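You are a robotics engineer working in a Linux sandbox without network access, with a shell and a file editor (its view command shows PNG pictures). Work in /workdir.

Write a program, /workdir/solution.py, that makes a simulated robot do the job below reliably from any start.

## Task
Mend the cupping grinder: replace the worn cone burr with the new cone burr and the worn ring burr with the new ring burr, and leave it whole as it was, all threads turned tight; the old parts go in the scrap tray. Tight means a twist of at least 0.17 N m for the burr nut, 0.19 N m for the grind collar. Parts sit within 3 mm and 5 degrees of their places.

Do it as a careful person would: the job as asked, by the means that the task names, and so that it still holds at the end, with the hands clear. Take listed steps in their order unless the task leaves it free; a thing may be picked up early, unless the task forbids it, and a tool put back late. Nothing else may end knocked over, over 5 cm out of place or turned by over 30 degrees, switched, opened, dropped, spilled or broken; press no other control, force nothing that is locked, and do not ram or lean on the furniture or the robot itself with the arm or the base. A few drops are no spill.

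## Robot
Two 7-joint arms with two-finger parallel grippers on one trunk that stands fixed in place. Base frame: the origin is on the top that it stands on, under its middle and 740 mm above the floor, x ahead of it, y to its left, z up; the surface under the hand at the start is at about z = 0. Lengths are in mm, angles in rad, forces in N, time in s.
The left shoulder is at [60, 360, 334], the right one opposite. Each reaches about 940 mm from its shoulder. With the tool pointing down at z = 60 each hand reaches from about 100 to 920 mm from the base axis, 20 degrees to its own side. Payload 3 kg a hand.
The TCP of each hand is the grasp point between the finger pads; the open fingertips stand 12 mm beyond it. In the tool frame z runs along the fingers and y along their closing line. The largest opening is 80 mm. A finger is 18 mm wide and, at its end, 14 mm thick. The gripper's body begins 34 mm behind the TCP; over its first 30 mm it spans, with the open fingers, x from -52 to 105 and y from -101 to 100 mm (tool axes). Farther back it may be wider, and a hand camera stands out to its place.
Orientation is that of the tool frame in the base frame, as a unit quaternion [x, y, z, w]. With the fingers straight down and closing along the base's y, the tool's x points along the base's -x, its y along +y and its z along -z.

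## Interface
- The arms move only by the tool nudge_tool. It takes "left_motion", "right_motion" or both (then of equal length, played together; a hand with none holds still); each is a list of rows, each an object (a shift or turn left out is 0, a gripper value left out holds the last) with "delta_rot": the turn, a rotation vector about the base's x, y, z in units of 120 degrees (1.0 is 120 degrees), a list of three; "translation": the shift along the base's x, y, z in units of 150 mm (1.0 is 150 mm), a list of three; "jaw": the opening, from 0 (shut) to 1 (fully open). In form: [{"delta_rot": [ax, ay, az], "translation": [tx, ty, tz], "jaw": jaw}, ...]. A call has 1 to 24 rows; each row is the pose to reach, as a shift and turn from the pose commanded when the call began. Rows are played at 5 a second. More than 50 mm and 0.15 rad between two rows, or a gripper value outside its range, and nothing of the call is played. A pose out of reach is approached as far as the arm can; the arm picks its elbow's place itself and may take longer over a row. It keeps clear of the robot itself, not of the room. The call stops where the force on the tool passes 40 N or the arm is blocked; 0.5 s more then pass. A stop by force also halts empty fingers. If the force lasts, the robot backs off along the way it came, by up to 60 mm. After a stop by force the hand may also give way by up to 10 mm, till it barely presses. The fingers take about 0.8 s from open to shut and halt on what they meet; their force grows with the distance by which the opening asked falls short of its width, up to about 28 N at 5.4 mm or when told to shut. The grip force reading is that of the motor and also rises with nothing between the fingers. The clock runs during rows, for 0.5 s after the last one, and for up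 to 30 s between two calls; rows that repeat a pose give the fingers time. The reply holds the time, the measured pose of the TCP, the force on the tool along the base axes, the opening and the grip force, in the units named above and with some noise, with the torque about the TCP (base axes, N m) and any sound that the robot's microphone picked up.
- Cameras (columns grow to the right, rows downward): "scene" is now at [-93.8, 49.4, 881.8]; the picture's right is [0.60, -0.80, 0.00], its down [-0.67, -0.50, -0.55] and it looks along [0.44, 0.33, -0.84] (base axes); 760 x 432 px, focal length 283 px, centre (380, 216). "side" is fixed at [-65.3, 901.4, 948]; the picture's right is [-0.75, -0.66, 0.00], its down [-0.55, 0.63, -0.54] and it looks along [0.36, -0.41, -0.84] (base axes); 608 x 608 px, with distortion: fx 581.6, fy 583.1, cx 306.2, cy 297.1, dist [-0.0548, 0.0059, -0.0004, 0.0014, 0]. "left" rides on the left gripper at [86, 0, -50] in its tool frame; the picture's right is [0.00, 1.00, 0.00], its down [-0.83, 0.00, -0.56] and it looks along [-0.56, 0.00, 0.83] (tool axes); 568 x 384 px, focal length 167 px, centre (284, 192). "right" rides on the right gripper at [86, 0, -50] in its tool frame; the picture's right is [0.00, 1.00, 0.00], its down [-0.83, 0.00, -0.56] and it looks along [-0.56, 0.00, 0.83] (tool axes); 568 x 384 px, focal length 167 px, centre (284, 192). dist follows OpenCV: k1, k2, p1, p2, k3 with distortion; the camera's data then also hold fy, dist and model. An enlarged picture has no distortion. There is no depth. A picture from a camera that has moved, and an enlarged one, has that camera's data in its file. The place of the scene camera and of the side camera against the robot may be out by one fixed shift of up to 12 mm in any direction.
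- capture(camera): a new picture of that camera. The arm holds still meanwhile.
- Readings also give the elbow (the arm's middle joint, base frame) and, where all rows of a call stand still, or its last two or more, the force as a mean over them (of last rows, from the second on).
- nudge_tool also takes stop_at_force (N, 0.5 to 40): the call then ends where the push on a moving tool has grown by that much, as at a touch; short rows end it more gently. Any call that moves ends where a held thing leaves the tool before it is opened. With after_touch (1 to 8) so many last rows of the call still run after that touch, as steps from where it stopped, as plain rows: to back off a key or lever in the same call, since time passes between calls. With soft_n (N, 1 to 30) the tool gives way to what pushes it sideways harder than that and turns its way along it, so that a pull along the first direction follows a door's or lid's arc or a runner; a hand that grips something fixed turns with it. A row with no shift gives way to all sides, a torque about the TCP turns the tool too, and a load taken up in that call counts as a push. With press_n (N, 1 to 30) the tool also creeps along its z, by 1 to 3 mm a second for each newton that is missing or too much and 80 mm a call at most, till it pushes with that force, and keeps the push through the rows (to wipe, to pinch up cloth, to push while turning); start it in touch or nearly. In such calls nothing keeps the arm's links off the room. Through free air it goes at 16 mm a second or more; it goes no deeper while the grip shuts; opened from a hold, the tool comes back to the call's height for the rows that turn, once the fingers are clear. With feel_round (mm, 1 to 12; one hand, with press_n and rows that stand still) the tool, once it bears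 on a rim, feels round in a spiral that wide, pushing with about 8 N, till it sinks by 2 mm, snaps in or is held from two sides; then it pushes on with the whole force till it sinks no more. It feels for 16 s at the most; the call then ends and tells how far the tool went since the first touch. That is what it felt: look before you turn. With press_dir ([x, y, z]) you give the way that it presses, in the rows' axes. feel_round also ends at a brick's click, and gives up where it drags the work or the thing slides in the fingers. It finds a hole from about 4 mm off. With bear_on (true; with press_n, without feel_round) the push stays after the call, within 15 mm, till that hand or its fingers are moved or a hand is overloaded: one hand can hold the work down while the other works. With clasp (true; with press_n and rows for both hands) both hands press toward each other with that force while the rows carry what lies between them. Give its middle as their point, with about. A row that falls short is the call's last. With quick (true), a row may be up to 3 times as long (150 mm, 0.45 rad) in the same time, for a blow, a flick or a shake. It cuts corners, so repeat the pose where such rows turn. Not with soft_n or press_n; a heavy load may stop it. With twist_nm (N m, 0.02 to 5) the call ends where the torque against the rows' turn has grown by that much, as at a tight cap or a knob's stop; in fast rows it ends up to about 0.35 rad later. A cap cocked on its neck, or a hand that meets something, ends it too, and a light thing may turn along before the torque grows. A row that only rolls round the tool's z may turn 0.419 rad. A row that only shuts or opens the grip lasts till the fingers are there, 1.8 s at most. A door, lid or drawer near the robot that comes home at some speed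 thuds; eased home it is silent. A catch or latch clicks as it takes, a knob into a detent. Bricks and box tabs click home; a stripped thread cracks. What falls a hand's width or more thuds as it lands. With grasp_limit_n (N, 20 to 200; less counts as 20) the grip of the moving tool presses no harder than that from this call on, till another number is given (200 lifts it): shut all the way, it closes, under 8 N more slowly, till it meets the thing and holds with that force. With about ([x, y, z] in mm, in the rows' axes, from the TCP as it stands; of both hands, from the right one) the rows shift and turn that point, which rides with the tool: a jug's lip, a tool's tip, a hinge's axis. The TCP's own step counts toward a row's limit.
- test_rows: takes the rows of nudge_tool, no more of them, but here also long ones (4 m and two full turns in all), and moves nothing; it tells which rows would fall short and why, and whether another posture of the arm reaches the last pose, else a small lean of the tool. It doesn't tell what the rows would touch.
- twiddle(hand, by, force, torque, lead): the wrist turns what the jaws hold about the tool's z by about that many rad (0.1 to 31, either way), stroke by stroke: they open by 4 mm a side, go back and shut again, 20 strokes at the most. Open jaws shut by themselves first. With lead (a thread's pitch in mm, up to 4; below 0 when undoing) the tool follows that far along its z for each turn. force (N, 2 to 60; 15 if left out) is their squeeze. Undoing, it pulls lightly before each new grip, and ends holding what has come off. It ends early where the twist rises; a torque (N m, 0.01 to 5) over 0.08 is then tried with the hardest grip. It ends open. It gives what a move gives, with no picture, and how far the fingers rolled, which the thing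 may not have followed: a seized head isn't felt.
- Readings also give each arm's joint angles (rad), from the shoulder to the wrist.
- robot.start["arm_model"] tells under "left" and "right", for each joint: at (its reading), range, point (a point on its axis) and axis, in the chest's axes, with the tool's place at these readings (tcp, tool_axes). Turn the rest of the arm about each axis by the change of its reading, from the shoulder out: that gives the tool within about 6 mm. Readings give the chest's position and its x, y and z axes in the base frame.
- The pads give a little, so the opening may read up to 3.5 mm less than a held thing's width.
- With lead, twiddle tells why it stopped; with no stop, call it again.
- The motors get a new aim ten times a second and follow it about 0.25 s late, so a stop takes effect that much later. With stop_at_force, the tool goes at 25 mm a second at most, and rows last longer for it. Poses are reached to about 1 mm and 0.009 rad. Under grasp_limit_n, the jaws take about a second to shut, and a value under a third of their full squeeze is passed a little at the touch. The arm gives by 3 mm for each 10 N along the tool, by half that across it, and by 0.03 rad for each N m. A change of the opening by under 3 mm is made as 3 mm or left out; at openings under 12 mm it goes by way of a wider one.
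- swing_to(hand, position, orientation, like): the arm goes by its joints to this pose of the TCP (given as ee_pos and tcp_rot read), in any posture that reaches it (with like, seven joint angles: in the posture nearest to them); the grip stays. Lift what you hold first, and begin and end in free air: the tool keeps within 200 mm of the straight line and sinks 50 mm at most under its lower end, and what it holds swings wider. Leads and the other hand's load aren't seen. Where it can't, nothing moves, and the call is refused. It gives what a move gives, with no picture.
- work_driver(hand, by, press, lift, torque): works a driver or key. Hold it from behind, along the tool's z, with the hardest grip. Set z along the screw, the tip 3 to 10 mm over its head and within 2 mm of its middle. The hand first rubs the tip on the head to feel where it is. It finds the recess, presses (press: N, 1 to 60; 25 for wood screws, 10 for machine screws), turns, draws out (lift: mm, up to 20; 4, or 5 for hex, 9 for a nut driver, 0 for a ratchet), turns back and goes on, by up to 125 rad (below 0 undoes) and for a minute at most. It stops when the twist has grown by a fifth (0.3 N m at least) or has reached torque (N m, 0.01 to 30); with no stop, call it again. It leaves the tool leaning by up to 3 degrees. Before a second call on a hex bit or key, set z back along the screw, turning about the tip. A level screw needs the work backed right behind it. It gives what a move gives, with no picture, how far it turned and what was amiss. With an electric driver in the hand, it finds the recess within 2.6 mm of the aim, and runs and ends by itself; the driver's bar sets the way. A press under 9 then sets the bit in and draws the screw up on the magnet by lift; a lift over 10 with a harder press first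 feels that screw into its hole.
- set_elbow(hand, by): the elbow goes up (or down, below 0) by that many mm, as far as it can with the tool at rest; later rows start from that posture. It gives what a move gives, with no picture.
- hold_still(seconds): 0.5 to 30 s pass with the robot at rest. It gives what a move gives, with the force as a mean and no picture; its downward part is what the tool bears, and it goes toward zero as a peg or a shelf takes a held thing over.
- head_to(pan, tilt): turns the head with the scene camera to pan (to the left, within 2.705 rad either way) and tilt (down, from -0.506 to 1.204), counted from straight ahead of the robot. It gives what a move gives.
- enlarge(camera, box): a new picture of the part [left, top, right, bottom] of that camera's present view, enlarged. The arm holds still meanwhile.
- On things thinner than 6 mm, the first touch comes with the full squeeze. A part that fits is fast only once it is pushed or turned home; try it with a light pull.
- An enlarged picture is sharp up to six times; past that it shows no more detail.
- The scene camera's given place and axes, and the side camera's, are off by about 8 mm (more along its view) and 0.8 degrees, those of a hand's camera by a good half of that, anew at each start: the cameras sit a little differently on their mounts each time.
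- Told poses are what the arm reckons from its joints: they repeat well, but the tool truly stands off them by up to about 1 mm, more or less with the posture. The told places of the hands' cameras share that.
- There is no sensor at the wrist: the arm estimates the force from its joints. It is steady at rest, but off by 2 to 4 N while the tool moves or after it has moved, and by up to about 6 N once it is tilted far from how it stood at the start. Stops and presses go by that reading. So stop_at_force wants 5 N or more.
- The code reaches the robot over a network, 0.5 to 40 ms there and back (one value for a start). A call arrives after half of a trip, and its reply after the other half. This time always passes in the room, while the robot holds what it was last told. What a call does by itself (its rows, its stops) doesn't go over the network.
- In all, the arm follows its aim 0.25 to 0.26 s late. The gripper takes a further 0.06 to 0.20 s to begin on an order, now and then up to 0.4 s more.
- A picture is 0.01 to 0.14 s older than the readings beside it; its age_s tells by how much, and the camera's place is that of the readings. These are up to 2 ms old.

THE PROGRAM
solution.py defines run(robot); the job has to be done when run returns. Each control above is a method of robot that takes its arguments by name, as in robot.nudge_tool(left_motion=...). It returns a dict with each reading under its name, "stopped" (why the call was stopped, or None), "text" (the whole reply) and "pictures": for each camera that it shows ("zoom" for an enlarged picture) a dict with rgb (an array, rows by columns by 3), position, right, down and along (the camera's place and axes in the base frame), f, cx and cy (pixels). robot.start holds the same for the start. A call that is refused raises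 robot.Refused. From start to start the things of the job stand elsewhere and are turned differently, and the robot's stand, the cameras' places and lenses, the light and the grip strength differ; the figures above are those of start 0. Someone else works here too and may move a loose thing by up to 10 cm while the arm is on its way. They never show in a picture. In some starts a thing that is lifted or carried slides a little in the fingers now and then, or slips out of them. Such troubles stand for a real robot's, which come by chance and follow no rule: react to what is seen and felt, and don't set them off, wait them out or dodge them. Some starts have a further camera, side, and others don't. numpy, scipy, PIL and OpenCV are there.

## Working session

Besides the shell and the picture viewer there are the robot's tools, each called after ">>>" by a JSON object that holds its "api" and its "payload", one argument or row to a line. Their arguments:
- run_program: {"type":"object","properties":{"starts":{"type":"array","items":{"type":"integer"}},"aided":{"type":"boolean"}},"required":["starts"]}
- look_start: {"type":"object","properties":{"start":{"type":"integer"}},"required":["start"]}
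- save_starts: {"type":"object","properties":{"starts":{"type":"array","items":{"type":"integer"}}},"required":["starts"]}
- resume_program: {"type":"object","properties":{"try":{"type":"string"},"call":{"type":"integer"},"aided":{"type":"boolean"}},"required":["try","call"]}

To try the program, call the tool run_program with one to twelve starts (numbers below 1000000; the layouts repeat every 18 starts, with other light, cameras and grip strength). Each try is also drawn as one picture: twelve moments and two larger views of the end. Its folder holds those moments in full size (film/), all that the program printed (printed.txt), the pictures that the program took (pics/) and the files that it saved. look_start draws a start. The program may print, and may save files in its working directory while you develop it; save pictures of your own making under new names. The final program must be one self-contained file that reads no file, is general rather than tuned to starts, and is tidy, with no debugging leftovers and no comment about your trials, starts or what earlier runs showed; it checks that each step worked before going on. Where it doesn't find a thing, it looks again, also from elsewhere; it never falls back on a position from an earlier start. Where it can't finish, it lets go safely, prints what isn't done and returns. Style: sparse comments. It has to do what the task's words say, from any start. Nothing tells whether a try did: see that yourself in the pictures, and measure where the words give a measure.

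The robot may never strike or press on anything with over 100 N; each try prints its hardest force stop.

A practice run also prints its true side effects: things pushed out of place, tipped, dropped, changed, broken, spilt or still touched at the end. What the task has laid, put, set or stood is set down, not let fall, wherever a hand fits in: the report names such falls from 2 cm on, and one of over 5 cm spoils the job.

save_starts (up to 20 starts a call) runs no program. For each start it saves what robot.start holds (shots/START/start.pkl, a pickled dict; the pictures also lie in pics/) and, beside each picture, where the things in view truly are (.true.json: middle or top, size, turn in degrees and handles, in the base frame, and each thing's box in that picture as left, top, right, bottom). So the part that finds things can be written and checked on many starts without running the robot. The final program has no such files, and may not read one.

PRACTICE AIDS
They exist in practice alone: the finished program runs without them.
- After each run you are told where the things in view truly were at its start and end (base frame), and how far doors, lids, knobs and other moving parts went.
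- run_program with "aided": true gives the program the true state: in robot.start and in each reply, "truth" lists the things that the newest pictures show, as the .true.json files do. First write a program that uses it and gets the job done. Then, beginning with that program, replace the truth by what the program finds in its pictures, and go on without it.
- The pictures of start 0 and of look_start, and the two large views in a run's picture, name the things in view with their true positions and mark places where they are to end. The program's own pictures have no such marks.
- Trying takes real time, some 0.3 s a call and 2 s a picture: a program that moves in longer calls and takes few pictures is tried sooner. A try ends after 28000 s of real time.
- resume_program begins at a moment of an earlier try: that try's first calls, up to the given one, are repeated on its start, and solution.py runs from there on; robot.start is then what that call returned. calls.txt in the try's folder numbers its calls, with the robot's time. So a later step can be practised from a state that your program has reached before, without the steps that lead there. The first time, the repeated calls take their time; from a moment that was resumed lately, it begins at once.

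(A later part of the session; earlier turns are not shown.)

```bash
cd /workdir; cat src/d_kin.py src/e_arm.py
```

```text
# ---------------------------------------------------------------- arm model

def two_turns(w1, w2, u, v, sign):
    """Angles a, b with spin(w1, a) spin(w2, b) u = v for square axes; NaN where there are none."""
    a, b = dot(v, w1), dot(u, w2)
    rest = dot(u, u) - a * a - b * b
    mid = np.outer(a, w1) + np.outer(b, w2) + np.outer(sign * np.sqrt(np.where(rest < 0, np.nan, rest)), np.cross(w1, w2))
    return angle_about(w1, mid, v), angle_about(w2, u, mid)


# Balls (x, y, z, radius) that cover the hand and its drive, in the tool frame.
HAND = np.array([(0, y, z, 24) for y in (-80, -48, -16, 16, 48, 80) for z in (-55, -90)]
                + [(-34, 0, -56, 21), (-34, 0, -85, 21), (93, 0, -66, 23), (55, 0, -90, 15), (0, 68, -130, 25), (0, -68, -130, 25),
                   (0, 0, -135, 45), (0, 0, -190, 45), (0, 0, -245, 46)], float)
NEAR, LINKS, BODY = 7, 15, 15 + len(HAND)   # counts of balls up to the elbow, the wrist and the fingers


class Chain:
    def __init__(self, model, chest):
        self.rest = np.array(model["at"], float)
        self.low, self.high = np.array(model["range"], float).T
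        self.points = np.array(model["point"], float) + chest
        self.axes = unit(np.array(model["axis"], float))
        self.tcp = np.array(model["tcp"], float) + chest
        self.tool = Rotation.from_matrix(np.transpose(model["tool_axes"])).as_matrix()
        self.shoulder = self.points[0]
        self.mirror = np.sign(self.axes[0, 2])      # the two arms are mirror images

    def forward(self, q):
        """Joint points, joint axes, TCP and tool frame for an array of postures."""
        q = np.atleast_2d(q)
        rot, shift = np.tile(np.eye(3), (len(q), 1, 1)), np.zeros((len(q), 3))
        points, axes = [], []
        for point, axis, angle in zip(self.points, self.axes, (q - self.rest).T):
            points.append(rot @ point + shift)
            axes.append(rot @ axis)
            rot = rot @ spin(axis, angle)
            shift = points[-1] - rot @ point
        return np.array(points), np.array(axes), rot @ self.tcp + shift, rot @ self.tool

    def inverse(self, position, rot, samples=120):
        """Postures that reach the pose, sampled along the last joint."""
        axes, points = self.axes, self.points
        whole = rot @ self.tool.T
        d7 = np.linspace(self.low[6], self.high[6], samples) - self.rest[6]
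        upto6 = whole @ spin(axes[6], -d7)
        reach = position + whole @ (points[6] - self.tcp) + upto6 @ (points[5] - points[6]) - points[0]
        lower, upper = points[5] - points[3], points[0] - points[3]
        cosine = (lower @ lower + upper @ upper - dot(reach, reach)) / (2 * norm(lower) * norm(upper))
        bend = angle_about(axes[3], lower, upper)
        d4 = bend - np.sign(bend) * np.arccos(np.clip(cosine, -1, 1))
        elbow = spin(axes[3], d4)
        found = []
        for wrist_side in (1, -1):
            d5, d6 = two_turns(axes[4], axes[5], -np.einsum("ni,nij->nj", reach, upto6), upper @ elbow - lower, wrist_side)
            good = np.isfinite(d5) & (abs(cosine) < 1)
            d5, d6 = np.nan_to_num([d5, d6])
            upto3 = upto6 @ (elbow @ spin(axes[4], d5) @ spin(axes[5], d6)).transpose(0, 2, 1)
            for shoulder_side in (1, -1):
                d1, d2 = np.nan_to_num(two_turns(axes[0], axes[1], axes[2], upto3 @ axes[2], shoulder_side))
                third = (spin(axes[0], d1) @ spin(axes[1], d2)).transpose(0, 2, 1) @ upto3
                d3 = angle_about(axes[2], axes[3], third @ axes[3])
                found.append(np.column_stack([d1, d2, d3, d4, d5, d6, d7])[good] + self.rest)
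        middle = (self.low + self.high) / 2
        q = wrap(np.concatenate(found) - middle) + middle
        return q[self.margin(q) > 0.025]

    def margin(self, q):
        return np.minimum(q - self.low, self.high - q).min(-1)

    def nearest(self, position, rot, like):
        q = self.inverse(position, rot, 240)
        return q[(norm(q - like) + 4 * np.maximum(0.15 - self.margin(q), 0)).argmin()] if len(q) else None

    def strain(self, q):
        """How awkward postures are: joints near their ends, the upper arm twisted, the elbow out to the side or low."""
        points = self.forward(q)[0] - self.shoulder
        aside = abs(dot(points[3], unit(np.cross(points[4], UP))))
        return (6 * np.maximum(0.4 - self.margin(q), 0) + (q[:, 2] / 1.4) ** 2
                + (aside / 250) ** 2 + np.maximum(150 - points[3][:, 2], 0) / 100)

    def balls(self, q, extra=np.zeros((0, 4))):
        """Centres (postures x balls x 3) and radii of balls that cover the arm."""
        points, axes, tcp, rot = self.forward(q)
        shoulder, elbow, wrist = points[0], points[3], points[4]
        fore = axes[4] * dot(elbow - wrist, axes[4])[:, None]
        links = ([(shoulder + side * 72 * axes[1], 58) for side in (1, -1)]
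                 + [(shoulder + share * (points[2] - shoulder), 60) for share in (0.3, 0.55, 0.8)]
                 + [(elbow + side * 55 * axes[3], 60) for side in (1, -1)]
                 + [(wrist + share * fore, 58) for share in (0.85, 0.65, 0.5)]
                 + [(wrist + share * fore + 78 * self.mirror * axes[5], 50) for share in (0.4, 0.2, 0.0)]
                 + [(wrist, 52), ((wrist + points[6]) / 2 - 45 * rot[..., 2], 48)])
        tool = np.concatenate([HAND, extra])
        centres = np.concatenate([np.stack([c for c, _ in links], 1), tcp[:, None] + tool[:, :3] @ rot.transpose(0, 2, 1)], 1)
        return centres, np.concatenate([[r for _, r in links], tool[:, 3]])


def solid(middle, half=(0, 0, 0), rot=np.eye(3), disc=0.0, ball=0.0):
    """An obstacle: a box, widened by a disc in its own plane and then by a ball."""
    return np.concatenate([middle, half, np.ravel(rot), [disc, ball]])


def column(place, radius, top, bottom=0.0):
    return solid(at_height(place, (top + bottom) / 2), (0, 0, (top - bottom) / 2), disc=radius)


def distances(points, solids):
    """From each point to the nearest solid."""
    least = np.full(points.shape[:-1], np.inf)
    for each in solids:
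        out = np.maximum(abs((points - each[:3]) @ each[6:15].reshape(3, 3)) - each[3:6], 0)
        flat = np.maximum(np.hypot(out[..., 0], out[..., 1]) - each[15], 0)
        least = np.minimum(least, np.hypot(flat, out[..., 2]) - each[16])
    return least


# ---------------------------------------------------------------- arms

HOVER = 50.0


class Arm:
    def __init__(self, room, name):
        self.room, self.name = room, name
        self.chain = Chain(room.readings["arm_model"][name], np.array(room.readings["chest position"]))
        self.base = at_height(self.chain.shoulder, 0)
        self.stand = [column(self.base, 75, 270), column(self.base, 88, 70), solid(self.base + [-77, 0, 8], (77, 97, 8)),
                      solid(self.base + [-70, 0, 70], (75, 72, 70), ball=10)]
        fold = 0.3 if name == "right" else 0.0
        self.parked = np.array([2.0 * np.sign(self.base[1]) * self.chain.mirror, -0.25 - fold, 0, 1.95 + fold, 0, 1.44, -0.8])
        self.lens = View(room.readings["pictures"][name]).moved(self.rot.T, -self.rot.T @ self.position)
        self.target = self.position, self.rot       # the pose last commanded
        self.mount = self.axis = None               # how its camera sits, and where it has the grinder's axis
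        self.part = self.held = self.width = None   # what the hand holds, its pose in the tool frame and the opening
        self.failed = []                            # poses that were of no use

    def read(self, key):
        return np.array(self.room.readings[f"{self.name}_{key}"], float)

    position = property(lambda self: self.read("ee_pos"))
    rot = property(lambda self: Rotation.from_quat(self.read("tcp_rot")).as_matrix())
    joints = property(lambda self: self.read("joint angles"))
    opening = property(lambda self: float(self.read("opening")))
    twist = property(lambda self: self.read("torque")[2])
    camera = property(lambda self: self.lens.moved(self.rot, self.position))
    carried = property(lambda self: self.held.moved(self.rot, self.position))

    def look(self, point, radius):
        picture = self.room.enlarge(self.name, self.camera, point, radius)
        return View(picture, self.mount, (self.position, self.rot, self.opening), self.lens.ground)

    def grips(self, width):
        return -2.2 - width / 30 < self.opening - width < 7

    def act(self, control, goal, **arguments):
        """Run a control that takes the tool to goal; tells whether it was stopped."""
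        reply = self.room.call(control, **arguments)
        stopped = reply["stopped"] or ""
        astray = stopped or "out of reach" in reply["text"] or "press_n" in arguments
        self.target = (self.position, self.rot) if astray else goal
        if "left the tool" in stopped:
            self.width = np.inf
            raise Trouble(f"something slipped from the {self.name} hand")
        return bool(stopped)

    # ---- short moves

    def play(self, steps, opening=None, **options):
        """Play (shift, turn) steps; tells whether the call was stopped."""
        rows = [{"translation": list(shift / 150), "delta_rot": list(turn * 3 / TURN)} for shift, turn in steps]
        if opening is not None:
            rows = [{**row, "jaw": min(opening / 80, 1.0)} for row in rows]
        (position, rot), (shift, turn) = self.target, steps[-1]
        goal = position + shift, Rotation.from_rotvec(turn).as_matrix() @ rot
        return self.act("nudge_tool", goal, **{f"{self.name}_motion": rows}, **options)

    def move(self, shift, turn=np.zeros(3), step=30, settle=0, **options):
        count = int(np.clip(np.ceil(max(norm(shift) / step, norm(turn) / 0.12)), 1, 24 - settle))
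        shares = np.minimum(np.arange(1, count + settle + 1) / count, 1)
        return self.play([(share * shift, share * turn) for share in shares], **options)

    def stay(self, **options):
        self.move(np.zeros(3), settle=1, **options)

    def roll(self, angle, pitch=0.0, step=0.41, about=None):
        """Turn about the upright through about, rising as a thread of that pitch does."""
        lever = np.zeros(3) if about is None else self.target[0] - about
        angles = np.linspace(0, angle, int(np.clip(np.ceil(abs(angle) / step), 1, 24)) + 1)[1:]
        return self.play([(spin(UP, a) @ lever - lever + UP * pitch * a / TURN, a * UP) for a in angles])

    def roll_left(self, way):
        """How far the wrist can still roll; way is 1 for anticlockwise, -1 for clockwise."""
        q = self.joints
        rising = way * self.chain.forward(q)[1][6, 0, 2] > 0
        return (self.chain.high[6] - q[6] if rising else q[6] - self.chain.low[6]) - 0.3

    def reach(self, position, rot):
        """Go straight to the pose, and once more if the move ends beside it."""
        for _ in range(2):
            if self.move(position - self.target[0], turn_of(rot @ self.target[1].T)):
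                raise Trouble(f"the {self.name} hand met something")
            miss = norm(position - self.position) + 50 * norm(turn_of(rot @ self.rot.T))
            if miss < 2:
                return
            self.target = self.position, self.rot
        if miss > 4:
            raise OutOfReach(f"the {self.name} hand fell short")
        self.target = position, rot

    def feel(self, position, step=2.0):
        """Go to position or till something is touched; tells whether it was."""
        return self.move(position - self.target[0], step=step, stop_at_force=7)

    def let_go(self):
        self.stay(opening=max(self.opening + 9, 21))
        self.part = None
        self.move(-HOVER * self.rot[:, 2], step=15)

    # ---- long moves

    def load(self, opening):
        """Balls that cover the fingers and what they hold, in the tool frame."""
        balls = [(0, side * (opening / 2 + out), z, radius)
                 for side in (1, -1) for out, z, radius in ((6, 0, 10), (14, -20, 14))]
        if self.part:
            balls.append((*self.part.middle(self.held), self.part.size))
        return np.array(balls, float)

    def links(self, q, margin=0.0):
        centres, radii = self.chain.balls(q)
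        return [solid(centre, ball=radius + margin) for centre, radius in zip(centres[0], radii)]

    def clearance(self, q, solids, extra):
        """The gap round each ball of the arm, for each posture."""
        centres, radii = self.chain.balls(q, extra)
        gap = distances(centres, solids)
        gap[:, :BODY] = np.minimum(gap[:, :BODY], centres[:, :BODY, 2])
        gap[:, NEAR:] = np.minimum(gap[:, NEAR:], distances(centres[:, NEAR:], self.stand))
        own = norm(centres[:, LINKS:, None] - centres[:, None, :NEAR]) - radii[:NEAR]
        gap[:, LINKS:] = np.minimum(gap[:, LINKS:], own.min(-1))
        return gap - radii

    def postures(self, options, solids, opening, rise, count):
        """For (position, frame, cost) options: so many of (cost, posture drawn back by rise, option), best first."""
        ranked, fingers = [], self.load(opening)[:4]
        options = [(position, rot, cost + sum(3 for place, frame in self.failed if norm(place - position) < 30
                                              and norm(turn_of(frame @ rot.T)) < 0.28)) for position, rot, cost in options]
        for option in sorted(options, key=lambda each: each[2]):
            position, rot, cost = option
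            if len(ranked) >= count and cost + 0.5 > ranked[count - 1][0]:
                break
            q = self.chain.inverse(position, rot)
            cost = cost + self.chain.strain(q) + 0.15 * norm(q - self.joints)
            if not (cost < (ranked[count - 1][0] if len(ranked) >= count else np.inf)).any():
                continue
            q, cost = q[np.argsort(cost)[:40]], np.sort(cost)[:40]
            gap = self.clearance(q, solids, fingers)
            cost = cost + (np.maximum(1 - gap / 25, 0) ** 3).sum(1) * 2 + np.where(gap.min(1) > 1, 0, np.inf)
            for index in np.argsort(cost)[:min(3, np.isfinite(cost).sum())]:
                above = self.chain.nearest(position - rise * rot[:, 2], rot, q[index])
                if (above is not None and norm(above - q[index]) < 0.8
                        and self.clearance(np.linspace(q[index], above, 4), solids, fingers).min() > 1):
                    ranked.append((cost[index] + self.chain.strain(above[None])[0] / 2, above, option))
                    ranked.sort(key=lambda entry: entry[0])
                    break
        return ranked[:count]

    def waypoints(self, ends):
        """Postures above the two ends of a move and between them."""
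        _, _, places, rots = self.chain.forward(ends)
        nodes = [self.chain.nearest(at_height(place, z), rot, q) for q, place, rot in zip(ends, places, rots)
                 for z in (place[2] + 50, place[2] + 120, 330, 430) if z > place[2]]
        between = np.linspace(*ends, 4)
        for q, place, rot in zip(between, *self.chain.forward(between)[2:]):
            out = unit(at_height(place - self.base, 0))
            nodes += [self.chain.nearest(self.base + far * out + z * UP, tool_down(yaw_of(rot)), q)
                      for far, z in ((340, 400), (450, 400), (400, 520))]
            nodes += [q - lift * np.eye(7)[1] for lift in (0.25, 0.5)]
        return [q for q in nodes if q is not None]

    def route(self, goal, solids, gap, scatter):
        """Postures that lead to goal and keep that gap, or None; scatter adds so many chance ones to choose from."""
        ends, extra = np.array([self.joints, goal]), self.load(self.opening)
        need = np.minimum(self.clearance(ends, solids, extra).min(0) - 2, gap)
        lowest = np.minimum(self.chain.balls(ends, extra)[0][..., 2].min(0) - 5, 110 + gap)

        def free(q):
            return ((self.clearance(q, solids, extra) > need) & (self.chain.balls(q, extra)[0][..., 2] > lowest)).all(1)

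        chance = np.linspace(*ends, scatter) + self.room.rng.normal(0, 0.35, (scatter, 7))
        nodes = np.array([*ends, *(q for q in [*self.waypoints(ends), *chance] if self.chain.margin(q) > 0.025)])
        nodes = nodes[free(nodes)]
        lengths = norm(nodes[:, None] - nodes) + 0.6 + np.maximum(self.chain.forward(nodes)[3][:, 2, 2] + 1, 0) * 20
        passed = set()
        while True:
            total, before = dijkstra(lengths, indices=0, return_predecessors=True)
            if np.isinf(total[1]):
                return None
            path = [1]
            while path[0]:
                path.insert(0, before[path[0]])
            for a, b in set(zip(path, path[1:])) - passed:
                q = np.linspace(nodes[a], nodes[b], int(abs(nodes[a] - nodes[b]).max() / 0.03) + 5)
                if not free(q).all():
                    lengths[a, b] = lengths[b, a] = 0
                    break
                passed.add((a, b))
            else:
                return nodes[path[1:]]

    def swing(self, goal, splits=2):
        """Go by the joints, in pieces that keep the tool near a straight line; what is refused goes by rows."""
        start = self.joints
        _, _, places, rots = self.chain.forward(np.linspace(start, goal, 21))
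        if (norm(places - np.linspace(places[0], places[-1], 21)).max() < 130
                and places[:, 2].min() > places[[0, -1], 2].min() - 30):
            try:
                stopped = self.act("swing_to", (places[-1], rots[-1]), hand=self.name, position=list(places[-1]),
                                   orientation=list(Rotation.from_matrix(rots[-1]).as_quat()), like=list(goal))
            except OutOfReach:
                splits -= 1
            else:
                if stopped:
                    raise Trouble(f"the {self.name} arm met something")
                return
        if splits >= 0:
            self.swing((start + goal) / 2, splits)
            self.swing(goal, splits)
        else:
            self.glide(places, rots)

    def glide(self, places, rots):
        """Take the tool through the poses, leaving out what can be."""
        rows = max(norm(np.diff(places, axis=0)).max() / 40, norm(turn_of(rots[1:] @ rots[:-1].transpose(0, 2, 1))).max() / 0.12)
        picked = sorted(range(len(places) - 1, 0, -int(np.clip(1 / rows, 1, 10))))
        if self.play([(places[k] - places[0], turn_of(rots[k] @ rots[0].T)) for k in picked]):
            raise Trouble(f"the {self.name} hand met something")
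        if norm(self.position - places[-1]) > 15:
            raise OutOfReach(f"the {self.name} hand fell short")

    def follow(self, goal):
        for gap, scatter in ((20, 0), (10, 20), (4, 60)):
            path = self.route(goal, self.room.obstacles(self), gap, scatter)
            if path is not None:
                for q in path:
                    self.swing(q)
                return
        raise OutOfReach(f"the {self.name} arm has no way there")

    def travel(self, options, rise=0.0, opening=None, at_grinder=False, apart=None):
        """Go to rise short of the best of the options, with the other arm out of the way, and give that option."""
        opening = self.opening if opening is None else opening
        for _, q, option in self.postures(options, self.room.obstacles(self, at_grinder, apart), opening, rise, 4):
            self.room.use(self)
            with suppress(OutOfReach):
                self.follow(q)
                return option
            self.failed.append(option[:2])
        raise OutOfReach(f"the {self.name} arm cannot get there")

    def hover(self, position, yaw):
        """Go to position with the tool about upright and about at that yaw."""
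        self.travel([(position, tool_down(yaw + aside, lean), abs(aside) + 9 * abs(lean))
                     for aside in (0, 0.4, -0.4) for lean in (0, 0.35, -0.35)])

    def park(self):
        if abs(self.joints - self.parked).max() > 0.05:
            self.follow(self.parked)
```

```bash
cd /workdir; cat src/f_room.py; sed -n 1,215p src/g_job.py
```

```text
# ---------------------------------------------------------------- the room

BENCH = 390, 460    # from the grinder to the wall or the near edge, and to the left end
# The wall and the tall things of the work places left and right: middle from the grinder, and half size.
SURROUNDS = ((570, 0, 1000), (200, 2000, 1000)), ((200, 1090, 150), (400, 500, 150)), ((200, -1080, 145), (300, 400, 145))
SIDE_WALL = solid((0, -1060, 1000), (2000, 200, 1000))
MAST = [column((0, 0), 53, 70), solid((0, 0, 85), (74, 27, 21)), solid((-90, 0, 890), ball=120),
        solid((-50, 0, 490), (0, 0, 390), spin(heading(np.pi / 2), -0.115), disc=35)]


class Room:
    """The robot with its latest readings, and what is known of the things round it."""

    def __init__(self, robot):
        self.robot, self.readings = robot, dict(robot.start)
        self.arms = [Arm(self, name) for name in ("left", "right")]
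        self.active = None
        self.rng = np.random.default_rng(0)
        self.axis = self.leaflet = self.tray = self.slots = None
        self.poses = {}     # of the parts that stand somewhere
        self.clutter = None

    def call(self, control, **arguments):
        try:
            reply = getattr(self.robot, control)(**arguments)
        except self.robot.Refused as refusal:
            raise OutOfReach(f"{control} was refused: {refusal}") from refusal
        self.readings.update(reply)
        return reply

    def enlarge(self, name, camera, point, radius):
        half = np.clip(radius * camera.scale(point) / camera.size[1], 1 / 12, 0.5) * camera.size
        middle = np.clip(camera.project(point) + 0.5, half, camera.size - half)
        box = np.clip([middle - half, middle + half], 0, camera.size)
        return self.call("enlarge", camera=name, box=box.ravel().tolist())["pictures"]["zoom"]

    def other(self, arm):
        return next(each for each in self.arms if each is not arm)

    def use(self, arm):
        if self.active not in (None, arm):
            self.active.park()
        self.active = arm

    def seat(self, part):
        return Pose(at_height(self.axis, part.seat), UP, heading(0.0) if self.slots is None else self.slots)

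    def loose(self, parts):
        return [part for part in parts if part in self.poses and not self.poses[part].on_grinder]

    def in_tray(self, place):
        return bool(self.tray) and (abs((place - self.tray.foot) @ self.tray.frame) < [*TRAY_SIZE / 2, 10]).all()

    def settled(self, part, pose):
        """The seen pose without the small errors in tilt and height that its support rules out."""
        if pose.tilt < 0.07:
            pose = Pose(pose.foot + part.face * (pose.axis - UP), UP, pose.lug)
        under = part.under(pose)
        floor = part.seat if pose.on_grinder else TRAY_FLOOR * self.in_tray(under)
        if abs(under[2] - floor) > 3.5 or pose.on_grinder and pose.askew:
            return pose
        if pose.on_grinder and self.slots is not None:
            pose = Pose(pose.foot, pose.axis, self.slots)
        return part.set_on(pose, at_height(under, floor))

    def on_thread(self, part, pose):
        return part.pitch and pose.on_grinder and not pose.askew and norm(pose.foot - self.seat(part).foot) < 20

    def things(self, at_grinder=False, apart=None):
        """Solids for all that stands on the table, but for what the hand is to work at."""
        if self.axis is None:
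            # Till the grinder is found, the hands stay high and go no farther ahead than they are.
            ahead = max(arm.position[0] for arm in self.arms) + 70
            return [solid((660, 0, 150), (450, 1000, 150)), solid((ahead + 200, 0, 1000), (200, 2000, 1000))]
        solids = [solid(self.axis, (0, 0, 102), disc=37, ball=14), solid(self.axis, (72, 58, 10)),
                  solid(self.axis + [-65, 0, 65], (25, 16, 35))]
        if not at_grinder:
            solids.append(column(self.axis, 25, 163))
        for part, pose in self.poses.items():
            if part is not apart and not (at_grinder and pose.on_grinder):
                solids.append(solid(part.middle(pose), (0, 0, part.height / 2), pose.frame, part.radius))
        if self.tray:
            middle, frame = self.tray.foot, self.tray.frame
            for wall in np.array([(1, 0), (-1, 0), (0, 1), (0, -1)]):
                solids.append(solid(middle + frame @ [*(wall * (TRAY_SIZE / 2 - 2)), TRAY_RIM / 2],
                                    [*np.where(wall, 2, TRAY_SIZE / 2), TRAY_RIM / 2], frame))
        front, back = self.leaflet or (self.axis + [85, 0, 0], heading(0.0))
        frame = Pose(front, UP, back).frame @ spin(heading(np.pi / 2), LEAFLET_LEAN)
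        solids.append(solid(front + frame @ [90, 0, LEAFLET_HEIGHT / 2],
                            (90, LEAFLET_WIDTH / (2 if self.leaflet else 1), LEAFLET_HEIGHT / 2), frame))
        return solids + [solid(self.axis + middle, half) for middle, half in SURROUNDS]

    def obstacles(self, arm, at_grinder=False, apart=None):
        """Solids for all that the arm may hit; the other arm counts as parked if it is the one at work."""
        other = self.other(arm)
        links = other.links(other.parked if other is self.active else other.joints, 24)
        return [SIDE_WALL, *MAST, *other.stand, column(other.base, 107, 270, 80), *links, *self.things(at_grinder, apart)]

    def furniture(self):
        return [*MAST, *self.arms[0].stand, *self.arms[1].stand, *self.things()]

    def cells(self, centre, radius, step):
        """Free points of the table round centre, nearest first."""
        cells = grid(at_height(centre, 0), radius, step).reshape(-1, 3)
        cells = cells[np.argsort(norm(cells - centre))]
        free = distances(cells + 12 * UP, self.furniture()) > 2
        ahead, left, _ = (cells - self.axis).T
        return cells[free & (norm((cells - centre)[:, :2]) < radius) & (abs(ahead) < BENCH[0]) & (left < BENCH[1])]

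    def in_sight(self, camera, cells, solids):
        """Which cells the camera sees from not too far aside, with nothing in between."""
        good = camera.shows(cells, 15) & (angle_between(unit(camera.eye - cells), UP) < 0.8)
        rays = cells[good, None] + np.linspace(0.08, 1, 20)[:, None] * (camera.eye - cells[good])[:, None]
        good[good] = distances(rays, solids).min(1, initial=np.inf) > 6
        return good

    def oversee(self, cells):
        """Take a hand to another place, where its camera sees the first of the cells and many others."""
        eye = self.active.camera.eye
        for arm in (self.active, self.other(self.active)):
            options, solids = [], self.obstacles(arm) + arm.stand
            for yaw, ahead in product(np.arange(8) * TURN / 8 + self.rng.uniform(0, TURN), (-70, 40, 160)):
                position, rot = at_height(cells[0] - ahead * heading(yaw), 360), tool_down(yaw)
                camera = arm.lens.moved(rot, position)
                seen = self.in_sight(camera, cells[:150], solids)
                if seen[0] and norm(camera.eye - eye) > 100:
                    options.append((position, rot, -4 * seen.mean()))
            with suppress(OutOfReach):
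                arm.travel(options)
                return True
        return False

    def sweep(self, centre, radius):
        """Views that together show the table round centre, each with the points of it that it shows."""
        def seen_now():
            arm = self.active
            return self.in_sight(arm.camera, cells, self.obstacles(arm) + arm.stand + arm.links(arm.joints)[:LINKS])

        cells = self.cells(centre, radius, 30)
        while len(cells):
            seen = seen_now() if self.active.position[2] > 300 else np.zeros(len(cells), bool)
            if not seen[0] and seen.sum() < 12:
                self.oversee(cells)
                seen = seen_now()
                hidden = ~seen & (norm(cells - cells[0]) < 50)
                cells, seen = cells[~hidden], seen[~hidden]
            if seen.any():
                near = seen & (norm(cells - cells[seen][0]) < 230)
                spot = cells[near].mean(0)
                view = self.active.look(spot, 170)
                done = seen & view.shows(cells, 35)
                done[np.flatnonzero(seen)[norm(cells[seen] - spot).argmin()]] = True
                yield view, cells[done]
                cells = cells[~done]

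    def note_clutter(self, view):
        """Keep the points of the table that the view, taken with the arms parked, does not show to be bare."""
        cells = self.cells(self.axis, 520, 10)
        solids = self.things() + [each for arm in self.arms for each in arm.stand + arm.links(arm.parked)]
        self.clutter = KDTree(cells[~self.in_sight(view, cells, solids) | is_rough(view, cells, 7)])

    def free_spot(self, part, arms, shun):
        """A bare place for the part that the arms reach well."""
        spots = self.cells(self.axis, 400, 20)
        solids = self.furniture() + [column(place, 30, 30) for place in shun]
        if self.tray:
            solids.append(column(self.tray.foot, 45, 20))
        gap = np.min([distances(spots + z * UP, solids) for z in (8, 60)] + [self.clutter.query(spots)[0] + 15], 0) - part.radius
        cost = (np.maximum(95 - gap, 0) / 30) ** 2 + np.maximum(35 - gap, 0) + abs(norm(spots - self.axis) - 170 - part.height) / 60
        for arm in self.arms:
            away = norm(spots - arm.base)
            cost += (np.maximum(abs(away - 520) - 170 if arm in arms else 270 - away, 0) / 20) ** 2
        return spots[np.argmin(cost + np.maximum(140 - spots[:, 0], 0) + np.maximum(spots[:, 0] - self.axis[0] - 190, 0))]
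# ---------------------------------------------------------------- holds

YAWS = np.arange(24) * TURN / 24
LEANS = (0, 0.3, -0.3, 0.5, -0.5, 0.65, -0.65, 0.8, -0.8, 1.0, -1.0, 1.2, 1.4)


def gape(width):
    return max(width + 14, 30)


def grasps(part, pose):
    """Ways to take the part, as (position, frame, cost); one that is to be used is best taken along its axis."""
    if pose.askew:
        yaws = YAWS + np.arctan2(pose.axis[1], pose.axis[0])
        stances = [*product(yaws[::12], (*LEANS, pose.tilt, -pose.tilt))]
        if pose.axis[2] < 0.3 and not part.wall:
            stances += product(np.delete(yaws, [0, 12]), LEANS[:5])
    else:
        stances = product(YAWS, (0,) if pose.on_grinder else LEANS)
    options = []
    for yaw, lean in stances:
        rot = tool_down(yaw, lean)
        point, _, wall = part.hold(pose, rot)
        position = point - max(part.grip + 3 - part.height, 0) * rot[:, 2] - wall * rot[:, 1] + 4 * abs(lean) * UP
        position[2] = max(position[2], part.under(pose)[2] + 1.5 + 12 * np.cos(lean) + 9 * abs(np.sin(lean)))
        bent = abs(lean) if part.worn else angle_between(-rot[:, 2], pose.axis)
        # To right it the tool has to lean the other way, and it can lean less toward its camera.
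        unrighted = 0 if part.worn else max(bent - (0.8 if rot[:, 0] @ pose.axis > 0 else 0.5), 0)
        over_lugs = part.lugs * max(abs(pose.lug @ rot[:, 1]) - 0.55, 0) * (not pose.askew)
        slant = abs(rot[:, 1] @ pose.axis)
        over_ends = 0 if slant < 0.2 else 2 - slant
        if abs(lean) < 1.5:
            options.append((position, rot, 3 * (bent > 0.1) + 8 * bent + 12 * (unrighted + over_lugs + over_ends)))
    return options


def upright_at(part, held, goal, rot):
    """The tool's pose, near rot, that has the held part upright at goal."""
    rot = swivel(rot @ held.axis, UP) @ rot
    if part.lugs:
        rot = spin(UP, wrap(angle_about(UP, rot @ held.lug, goal.lug), np.pi)) @ rot
    return goal.foot - rot @ held.foot, rot


def placings(part, held, goal):
    """Ways to put the held part at goal; on the table it may be left to tip into one of its rests."""
    if goal.on_grinder:
        return [(*upright_at(part, held, goal, tool_down(yaw)), 0) for yaw in YAWS if angle_between(held.axis, -UP) < 0.15]
    options = []
    for lean in (np.clip(np.arctan2(held.axis[0], -held.axis[2]), -1.0, 1.4), *LEANS):
        tilt = held.moved(tool_down(0.0, lean), 0).tilt
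        short, rest = min((abs(tilt - rest), rest) for rest in part.rests)
        for yaw in YAWS if short < 0.5 * np.arctan2(2 * part.sole, part.height) else ():
            rot = tool_down(yaw, lean)
            # What has to be left lying is best righted with its top toward the robot.
            unready = 0 if part.worn else 12 * rest + 3 * np.sin(rest) * (1 + rot @ held.axis @ unit(goal.foot))
            options.append((goal.foot - part.under(held.moved(rot, 0)), rot, 12 * short + unready + abs(lean)))
    least = min(map(itemgetter(2), options), default=0)
    return [(position, rot, cost - least) for position, rot, cost in options]


def agree(part, pose, other):
    return (norm(pose.foot - other.foot) < 3 and angle_between(pose.axis, other.axis) < 0.09
            and (not part.lugs or pose.tilt > 0.3 or abs(pose.lug @ other.lug) > np.cos(0.14)))


# ---------------------------------------------------------------- the job

class Job:
    def __init__(self, robot):
        self.room = Room(robot)
        self.steps = ([(self.scrap if part.worn else self.remove, part) for part in TAKE_OFF]
                      + [(self.install, part) for part in PUT_ON])

    # ---- finding things

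    def find_grinder(self):
        """Where the head camera, which sits only roughly as told, has the lid; and its view of the table."""
        room = self.room
        for pan, tilt in (room.readings["head pan, tilt"], (0.0, 1.0), (0.7, 1.0), (-0.7, 1.0)):
            room.call("head_to", pan=pan, tilt=tilt)
            wide = View(room.call("capture", camera="scene")["pictures"]["scene"])
            middle = wide.eye + wide.axes[:, 2] * (LID.seat - wide.eye[2]) / wide.axes[2, 2]
            for aside in (0, 300, -300):
                spot = at_height(middle + aside * wide.axes[:, 0] + 60 * unit(at_height(wide.axes[:, 2], 0)), LID.seat)
                view, places = View(room.enlarge("scene", wide, spot, 240)), grid(spot, 300, 100)
                poses = [Pose(place + z * UP) for place in places[view.shows(places)] for z in range(-48, 49, 16)]
                pose = find_part(view, LID, poses, 55, 0.6)
                if pose:
                    return pose.foot, wide
        raise Trouble("the grinder was not found")

    def calibrate(self, arm, part):
        """Learn how the hand's camera sits, from views of one part from all sides."""
        pose, sightings = self.room.poses[part], []
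        for turn, (rise, yaw) in product((0, 1), ((130, 0), (55, 0), (55, 2.1), (130, 2.1), (130, -2.1), (55, -2.1))):
            spot, half = pose.foot + part.face * pose.axis, 50 if len(sightings) < 3 else 20
            try:
                arm.hover(part.hold(pose)[0] + rise * UP, yaw + turn)
            except OutOfReach:
                continue
            view = arm.look(spot, part.size + half)
            seen = find_part(view, part, [pose.shifted(z * UP) for z in range(-24, 25, 4)], half, 0.4)
            if seen is None:
                continue
            sightings.append((view, seen.foot + part.face * seen.axis))
            mount, place, misses = solve_mount(sightings, spot[2])
            if norm(misses).max() > 1.5:
                del sightings[norm(misses).argmax()]
                continue
            arm.mount, pose = mount, pose.shifted(place - spot)
            if len(sightings) == 6:
                break
        if len(sightings) < 4:
            arm.mount = None
            raise Trouble(f"the {part.name} does not show well enough")
        arm.lens.remount(arm.mount)
        self.room.poses[part] = pose
        if part is LID and pose.on_grinder:
            arm.axis = self.room.axis = at_height(pose.foot, 0)

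    def inspect(self, arm, part, pose, slack=0.0):
        """The part's pose as the hand's camera sees it near pose, or None; slack lets a fainter outline do."""
        view = arm.look(part.middle(pose), part.size + 18)
        rests = [] if pose.on_grinder else part.resting(part.under(pose), part.rests)
        seen = find_part(view, part, [pose, *rests], 18, (0.4 if pose.on_grinder else part.plain) - slack)
        if seen and part.lugs and seen.tilt < 0.3:
            seen = find_lugs(view, seen, pose.lug)
        return seen and self.room.settled(part, part.facing(seen, pose.axis, view.eye))

    def confirm(self, part, pose):
        """The part's pose if it also shows there from another side, or None."""
        for _ in range(2):
            seen = self.room.oversee(part.under(pose)[None]) and self.inspect(self.room.active, part, pose)
            if seen and norm(part.middle(seen) - part.middle(pose)) < 14:
                return seen
        return None

    def pick_out(self, view, part, cells, tilts):
        """The part's pose if it is on one of the cells; what looks like it is checked enlarged."""
        rough = is_rough(view, cells, 22)
        poses = [pose for cell, shows in zip(cells, rough) for pose in part.resting(cell, tilts if shows else (0,))]
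        for _ in range(3):
            found = find_part(view, part, poses, 18, 0.3)
            seen = found and self.inspect(self.room.active, part, part.facing(found, 2 * UP - unit(found.foot), view.eye))
            if seen or not found:
                return seen
            poses = [pose for pose in poses if norm(part.middle(pose) - part.middle(found)) > 35]
        return None

    def search(self, parts, centre, upright=False):
        """Look over the table, from ever new places, till the parts and the tray are known."""
        room = self.room
        for part in parts:
            room.poses.pop(part, None)
        for radius, leaning in ((470, ()), (470, ()), (750, (0.35, 0.7))):
            for view, cells in room.sweep(centre, radius):
                room.tray = room.tray or find_tray(view, cells.mean(0), 330)
                found = {part: self.pick_out(view, part, cells, (0,) if upright and not leaning else part.rests + leaning)
                         for part in parts if part not in room.poses}
                for part, pose in found.items():
                    pose = pose and self.confirm(part, pose)
                    if pose:
                        room.poses[part] = pose
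                if room.tray and all(part in room.poses for part in parts):
                    return
        raise Trouble("not found: " + (", ".join(part.name for part in parts if part not in room.poses) or "scrap tray"))

    def search_grinder(self, part, need):
        """Tells whether the part is seen on the grinder, in its seat or cocked."""
        room, arm = self.room, self.room.active
        room.poses.pop(part, None)
        heights = np.arange(part.seat - 6, part.entry + 4, 5)
        poses = [pose for z in heights for pose in part.resting(at_height(room.axis, z), (0, 0.25, 0.5, 0.8, 1.2, 1.57))]
        earlier = []
        for yaw in (0, 1.6, 3.1, -1.6):
            with suppress(OutOfReach):
                arm.hover(at_height(room.axis, part.entry + part.grip + 50), yaw)
                seen = find_part(arm.look(at_height(room.axis, part.entry), part.size + 35), part, poses, 24, need)
                if seen and seen.on_grinder:
                    if any(norm(part.middle(seen) - part.middle(pose)) < 8 for pose in earlier):
                        room.poses[part] = seen
                        return True
                    earlier.append(seen)
        return False

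    def find_again(self, part, last):
        """Find a part that has gone from last; parts that may hide it, or that crowd it, are moved away."""
        room = self.room
        if last[2] > 100 and norm((last - room.axis)[:2]) < 70 and self.search_grinder(part, 0.45):
            return
        try:
            self.search([part], last)
        except Trouble:
            if self.search_grinder(part, 0.35):
                return
            for hollow in room.loose((HOPPER, COLLAR)):
                self.persist(self.shift, hollow)
            self.search([part], last)
        for other in room.loose(PUT_ON):
            apart = norm(other.under(room.poses[other]) - part.under(room.poses[part]))
            if other is not part and other.height > part.height and apart < other.radius + other.height:
                self.persist(self.shift, other)

    def locate(self, arm, part, pose):
        """See where the part is that should be at pose; tells whether it showed from where the hand was."""
        self.room.poses[part] = pose
        first = seen = self.inspect(arm, part, pose, 0.05)
        if seen is None:
            arm.failed.append((arm.position + HOVER * arm.rot[:, 2], arm.rot))
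            with suppress(OutOfReach):
                others = [each for each in grasps(part, pose) if each[1][:, 0] @ arm.rot[:, 0] < 0.6]
                arm.travel(others, HOVER + 20, None, pose.on_grinder, part)
                seen = self.inspect(arm, part, pose, 0.05)
        if seen:
```

```bash
cd /workdir; sed -n 215,580p src/g_job.py
```

```text
        if seen:
            self.room.poses[part] = seen
        else:
            self.find_again(part, pose.foot)
        return first is not None

    def tray_stays(self, arm):
        """Tells whether the tray is where it was; if not, finds it and what was in it again."""
        room, before = self.room, self.room.tray
        inside = [part for part, pose in room.poses.items() if room.in_tray(part.under(pose))]
        room.tray = find_tray(arm.look(before.foot, 200), before.foot, 220)
        if room.tray is None:
            self.search([], before.foot)
        stays = norm(room.tray.foot - before.foot) < 8 and abs(room.tray.lug @ before.lug) > np.cos(0.1)
        if inside and not stays:
            self.search(inside, room.tray.foot)
        return stays

    def survey(self):
        room = self.room
        for arm in room.arms:
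            arm.park()
        rough, overview = self.find_grinder()
        room.axis = at_height(rough, 0)
        room.poses = {part: room.seat(part) for part in TAKE_OFF}
        for arm in sorted(room.arms, key=lambda each: -self.effort(each, LID, room.seat(LID))):
            with suppress(Trouble):
                self.calibrate(arm, LID)
            room.poses = {part: room.seat(part) for part in TAKE_OFF}
        if all(arm.axis is None for arm in room.arms):
            raise Trouble("the grinder cannot be seen from near")
        with suppress(OutOfReach):
            room.active.hover(at_height(room.axis, 385), 0)
        room.leaflet = find_leaflet(room.active.look(room.axis, np.inf), room.axis)
        room.note_clutter(overview.moved(np.eye(3), room.seat(LID).foot - rough))
        self.search([NEW_CONE, NEW_RING], room.axis, upright=True)

    # ---- taking

    def effort(self, arm, part, pose, options=None):
        """How awkward the best of the options, or of the grasps, is for the arm; infinite if it has none."""
        options = grasps(part, pose) if options is None else options
        ranked = arm.postures(options, self.room.obstacles(arm, pose.on_grinder, part), part.width + 8, HOVER, 1)
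        return ranked[0][0] if ranked else np.inf

    def serves(self, arm, part, goal, held=None):
        """The arm's effort to put the part at goal, held as given or else straight."""
        held = held or Pose(np.array([0, part.wall, part.grip]), -UP)
        return np.inf if goal.on_grinder and arm.axis is None else self.effort(arm, part, goal, placings(part, held, goal))

    def sight(self, part, goal):
        """Bring a hand over the part till it shows where it was last seen. Gives arm, position and frame."""
        room = self.room

        def cost(arm):
            onward = min(self.serves(arm, part, goal), 12) if goal else 0
            return self.effort(arm, part, room.poses[part]) + onward + (arm is not room.active)

        for _ in range(8):
            arm = min(room.arms, key=cost)
            if arm.mount is None:
                self.calibrate(arm, part)
            pose = room.poses[part]
            position, rot, _ = arm.travel(grasps(part, pose), HOVER, gape(part.hold(pose)[1]), pose.on_grinder, part)
            if self.locate(arm, part, pose) and agree(part, pose, room.poses[part]):
                return arm, position + room.poses[part].foot - pose.foot, rot
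        raise Trouble(f"the {part.name} cannot be seen well")

    def grasp(self, part, goal):
        """Shut a hand on the part. Gives the arm."""
        for _ in range(4):
            arm, position, rot = self.sight(part, goal)
            pose = self.room.poses[part]
            width = part.hold(pose, rot)[1]
            arm.stay(opening=gape(width))
            if self.room.on_thread(part, pose):
                arm.roll(-arm.roll_left(-1))
                rot = tool_down(yaw_of(arm.rot))
            with suppress(OutOfReach):
                arm.reach(position - 22 * rot[:, 2], rot)
                arm.feel(position, 4)
                if norm(arm.position - position) < 2.5:
                    arm.stay(opening=0)
                    if arm.grips(width) or pose.askew and arm.opening > width / 2:
                        return arm
                    arm.stay(opening=gape(width))
            arm.failed.append((position, rot))
            arm.move(position - HOVER * rot[:, 2] - arm.target[0])
        raise Trouble(f"the {part.name} cannot be gripped")

    def take(self, part, goal):
        """Grip the part, undo it if it is screwed on, and lift it clear. Gives the arm."""
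        room = self.room
        arm = self.grasp(part, goal)
        pose = room.poses[part]
        if part is WORN_RING and room.slots is None:
            room.slots = pose.lug
        point, _, wall = part.hold(pose, arm.rot)
        held = pose.moved(arm.rot.T, -arm.rot.T @ arm.position)
        held.foot[1] += wall - (point - arm.position) @ arm.rot[:, 1]
        if room.on_thread(part, pose):
            self.unscrew(arm, part, pose.foot)
        arm.part, arm.held, arm.width = part, held, arm.opening
        del room.poses[part]
        arm.move((part.entry + 25 - arm.carried.foot[2] if pose.on_grinder else HOVER) * UP, step=12)
        self.check_hold(arm)
        return arm

    def unscrew(self, arm, part, foot):
        """Turn the gripped part, stroke by stroke, till it follows a light pull."""
        while foot[2] < part.seat + (part.turns + 5) * part.pitch:
            angle = arm.roll_left(1)
            arm.roll(angle, part.pitch)
            foot = foot + part.pitch * angle / TURN * UP
            if not arm.move(4 * UP, step=2, settle=2) and arm.position[2] > arm.target[0][2] - 1.5:
                return
            arm.move((foot[2] + part.grip - arm.target[0][2]) * UP)
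            self.regrip(arm, part, foot, -arm.roll_left(-1))
        raise Trouble(f"the {part.name} does not come off")

    @staticmethod
    def regrip(arm, part, foot, angle):
        """Let go, wind the wrist by that angle, and grip the part again round its middle."""
        if arm.opening < part.width + 7:
            arm.stay(opening=gape(part.width))
        if angle:
            arm.roll(angle)
        arm.reach(foot + part.grip * UP, tool_down(yaw_of(arm.rot)))
        arm.stay(opening=0)
        if not arm.grips(part.width):
            raise Trouble(f"the {part.name} is not between the fingers")

    @staticmethod
    def check_hold(arm):
        """See that the part is still held, and how it sits in the fingers."""
        part, pose = arm.part, arm.carried
        if not arm.grips(arm.width):
            raise Trouble(f"the {part.name} has slipped")
        pose = find_held(arm.look(part.middle(pose), part.size + 10), part, pose) or pose
        held = pose.moved(arm.rot.T, -arm.rot.T @ arm.position)
        arm.held = held.shifted((part.middle(arm.held) - part.middle(held)) * [0, 1, 0])

    # ---- putting

    def bring(self, arm, goal, rise):
        """Carry the held part to rise over goal, and anew if it has swung in the fingers on the way."""
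        for _ in range(3):
            before = arm.held
            arm.travel(placings(arm.part, before, goal), rise, arm.width + 7, goal.on_grinder)
            self.check_hold(arm)
            if angle_between(before.axis, arm.held.axis) < 0.08:
                return

    def set_down(self, arm, place):
        """Lower the part that was brought over place and let go; tells whether it came to bear at that height."""
        part, rot = arm.part, arm.target[1]
        position = place - part.under(arm.held.moved(rot, 0))
        bears = False
        with suppress(OutOfReach):
            arm.reach(position + 25 * UP, rot)
            arm.feel(position + 4 * UP, 4)
            bears = arm.position[2] < position[2] + 6 and arm.feel(position - 8 * UP) and arm.position[2] < position[2] + 4.5
        if bears:
            pose = arm.carried
            arm.let_go()
            self.locate(arm, part, pose)
        else:
            arm.failed.append((position, rot))
            arm.move(position + HOVER * UP - arm.target[0])
        return bears

    def lay_aside(self, arm, takers, shunned=()):
        """Set the held part down where the takers can get it."""
        for tries in range(16):
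            spot = Pose(self.room.free_spot(arm.part, takers, shunned))
            with suppress(OutOfReach):
                if (all(self.serves(each, arm.part, spot) < 2.5 + tries / 2 for each in takers)
                        and self.serves(arm, arm.part, spot, arm.held) < 12 + 2 * tries):
                    self.bring(arm, spot, HOVER)
                    if self.set_down(arm, spot.foot):
                        return
            shunned = (*shunned, spot.foot)
        raise Trouble(f"there is no room for the {arm.part.name}")

    def insert(self, arm, seat):
        """Lower the held part onto the grinder till it bears in its seat or on its thread."""
        part = arm.part
        entry, leeway = part.entry - part.seat, part.turns * part.pitch + (2.3 if part.pitch else 3.5)
        self.bring(arm, seat, entry + 25)
        if part.pitch:
            arm.roll(arm.roll_left(1))
        for turn in (0, 0.1, -0.1, 0.2, -0.2):
            position, rot = upright_at(part, arm.held, Pose(seat.foot, UP, spin(UP, turn) @ seat.lug), arm.target[1])
            arm.reach(position + (entry + 5) * UP, rot)
            arm.feel(position - 3 * UP)
            if arm.position[2] > position[2] + leeway:
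                arm.stay(press_n=8, feel_round=3)
            if part.twofaced and arm.position[2] < position[2] + 3.5:
                arm.held = part.flipped(arm.held)
                raise Trouble(f"the {part.name} slides over its thread, so it is upside down")
            if arm.position[2] < position[2] + leeway:
                return
            arm.move((position[2] + entry + 20 - arm.target[0][2]) * UP, step=12)
            self.check_hold(arm)
        raise Trouble(f"the {part.name} does not go on")

    def screw_on(self, arm, part, foot):
        """Run the part down its thread to just short of its seat at foot, then tighten it."""
        ahead = (part.turns - 0.3) * TURN
        while ahead > 0.1:
            angle = min(ahead, arm.roll_left(-1))
            arm.roll(-angle, part.pitch, about=foot)
            ahead -= angle
            self.regrip(arm, part, foot + part.pitch * (ahead / TURN + 0.5) * UP, arm.roll_left(1))
        if not (self.tighten_nut if part is NUT else self.tighten_collar)(arm, foot):
            raise Trouble(f"the {part.name} does not get tight")

    def tighten_nut(self, arm, foot):
        """Turn on till, three times, the nut is so fast that its corners force the turning fingers apart."""
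        proofs = 0
        for _ in range(12):
            openings = [arm.opening]
            for _ in range(8):
                arm.roll(-0.13)
                openings.append(arm.opening)
            if min(np.ptp(openings[:5]), np.ptp(openings[4:])) > 0.15:
                proofs += 1
            else:
                arm.roll(-2.5, NUT.pitch, 0.13)
            if proofs == 3:
                break
            self.regrip(arm, NUT, foot, arm.roll_left(1))
        return proofs > 0

    def tighten_collar(self, arm, foot):
        """Turn on till, twice running, the collar bears a lasting twist, told by what goes of it when the fingers open."""
        proofs = twist = 0
        for _ in range(55):
            stopped = arm.roll(-0.15 if twist > 0.15 else -0.5, COLLAR.pitch, 0.1)
            loaded = arm.twist
            arm.stay(opening=gape(COLLAR.width))
            twist = np.inf if stopped else loaded - arm.twist
            proofs = proofs + 1 if twist > 0.26 else 0
            if proofs == 2:
                return True
            self.regrip(arm, COLLAR, foot, arm.roll_left(1) if arm.roll_left(-1) < 0.5 else 0)
        return False

    # ---- the steps

    def fetch(self, part, goal):
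        """Get the part into a hand that can put it at goal, setting it down on the way if need be."""
        shunned = []
        for _ in range(6):
            arm = self.take(part, goal)
            if self.serves(arm, part, goal, arm.held) < np.inf:
                return arm
            if arm.held.axis[2] > -0.4:
                shunned.append(arm.position)
            self.lay_aside(arm, [arm] if self.serves(arm, part, goal) < np.inf else self.room.arms, shunned)
        raise Trouble(f"no hand gets a good hold of the {part.name}")

    def shift(self, part):
        before = self.room.poses[part].foot
        arm = self.take(part, None)
        self.lay_aside(arm, [arm], [before])

    def remove(self, part):
        if self.room.poses[part].on_grinder:
            self.shift(part)

    def tray_spot(self, part, arms):
        """The free place in the tray that one of the arms reaches best."""
        tray, free = self.room.tray, np.maximum(TRAY_SIZE / 2 - part.radius - 18, 0)
        spots = [tray.foot + tray.frame @ [*(free * way), TRAY_FLOOR] for way in product((1, -1), (0, 1, -1))]

        def cost(spot):
            crowded = max(part.size + 8 - distances(spot + 10 * UP, self.room.things()), 0)
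            return 3 * crowded + min(20, *(self.serves(arm, part, Pose(spot)) for arm in arms))

        return Pose(min(spots, key=cost))

    def scrap(self, part):
        room = self.room
        if not room.in_tray(part.under(room.poses[part])):
            arm = self.fetch(part, self.tray_spot(part, room.arms))
            for _ in range(5):
                spot = self.tray_spot(part, [arm])
                self.bring(arm, spot, HOVER)
                over = arm.position
                if not self.tray_stays(arm):
                    continue
                if norm(arm.position - over) > 2:
                    self.bring(arm, spot, HOVER)
                if self.set_down(arm, spot.foot):
                    self.tray_stays(room.active)
                    break
        if part not in room.poses or not room.in_tray(part.under(room.poses[part])):
            raise Trouble(f"the {part.name} is not in the scrap tray")

    def install(self, part):
        room = self.room
        arm = self.fetch(part, room.seat(part))
        seat = room.seat(part).shifted(arm.axis - room.axis)
        self.insert(arm, seat)
        if part.pitch:
            arm.part, room.poses[part] = None, seat
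            self.screw_on(arm, part, seat.foot)
        arm.let_go()
        self.locate(arm, part, seat)
        if not agree(part, room.poses[part], seat):
            raise Trouble(f"the {part.name} is not in its place")

    def free_hands(self):
        """Set down what is still held, or else open the hand and draw it back."""
        arm = next((each for each in self.room.arms if each.part), self.room.active)
        if arm and arm.part and arm.grips(arm.width):
            arm.move(HOVER * UP, step=12)
            self.lay_aside(arm, [arm])
        elif arm:
            arm.let_go()

    def recover(self, part):
        room = self.room
        last = next((arm.carried for arm in room.arms if arm.part), room.poses.get(part, room.seat(part))).foot
        held = any(arm.part and arm.grips(arm.width) for arm in room.arms)
        self.free_hands()
        if not held:
            self.find_again(part, last)

    def persist(self, step, part):
        for _ in range(6):
            with suppress(Trouble):
                return step(part)
            self.recover(part)
        return step(part)

    def work(self):
        self.survey()
        while self.steps:
            self.persist(*self.steps[0])
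            del self.steps[0]


def run(robot):
    job = Job(robot)
    try:
        job.work()
    except Exception as error:
        print(f"Stopped because {error}. Not done:", ", ".join(f"{step.__name__} the {part.name}" for step, part in job.steps))
        with suppress(Trouble):
            job.free_hands()
    for arm in sorted(job.room.arms, key=lambda each: each is not job.room.active):
        with suppress(Trouble):
            if arm.part:
                arm.feel(at_height(arm.position, 0), 15)
                arm.let_go()
            arm.park()
```

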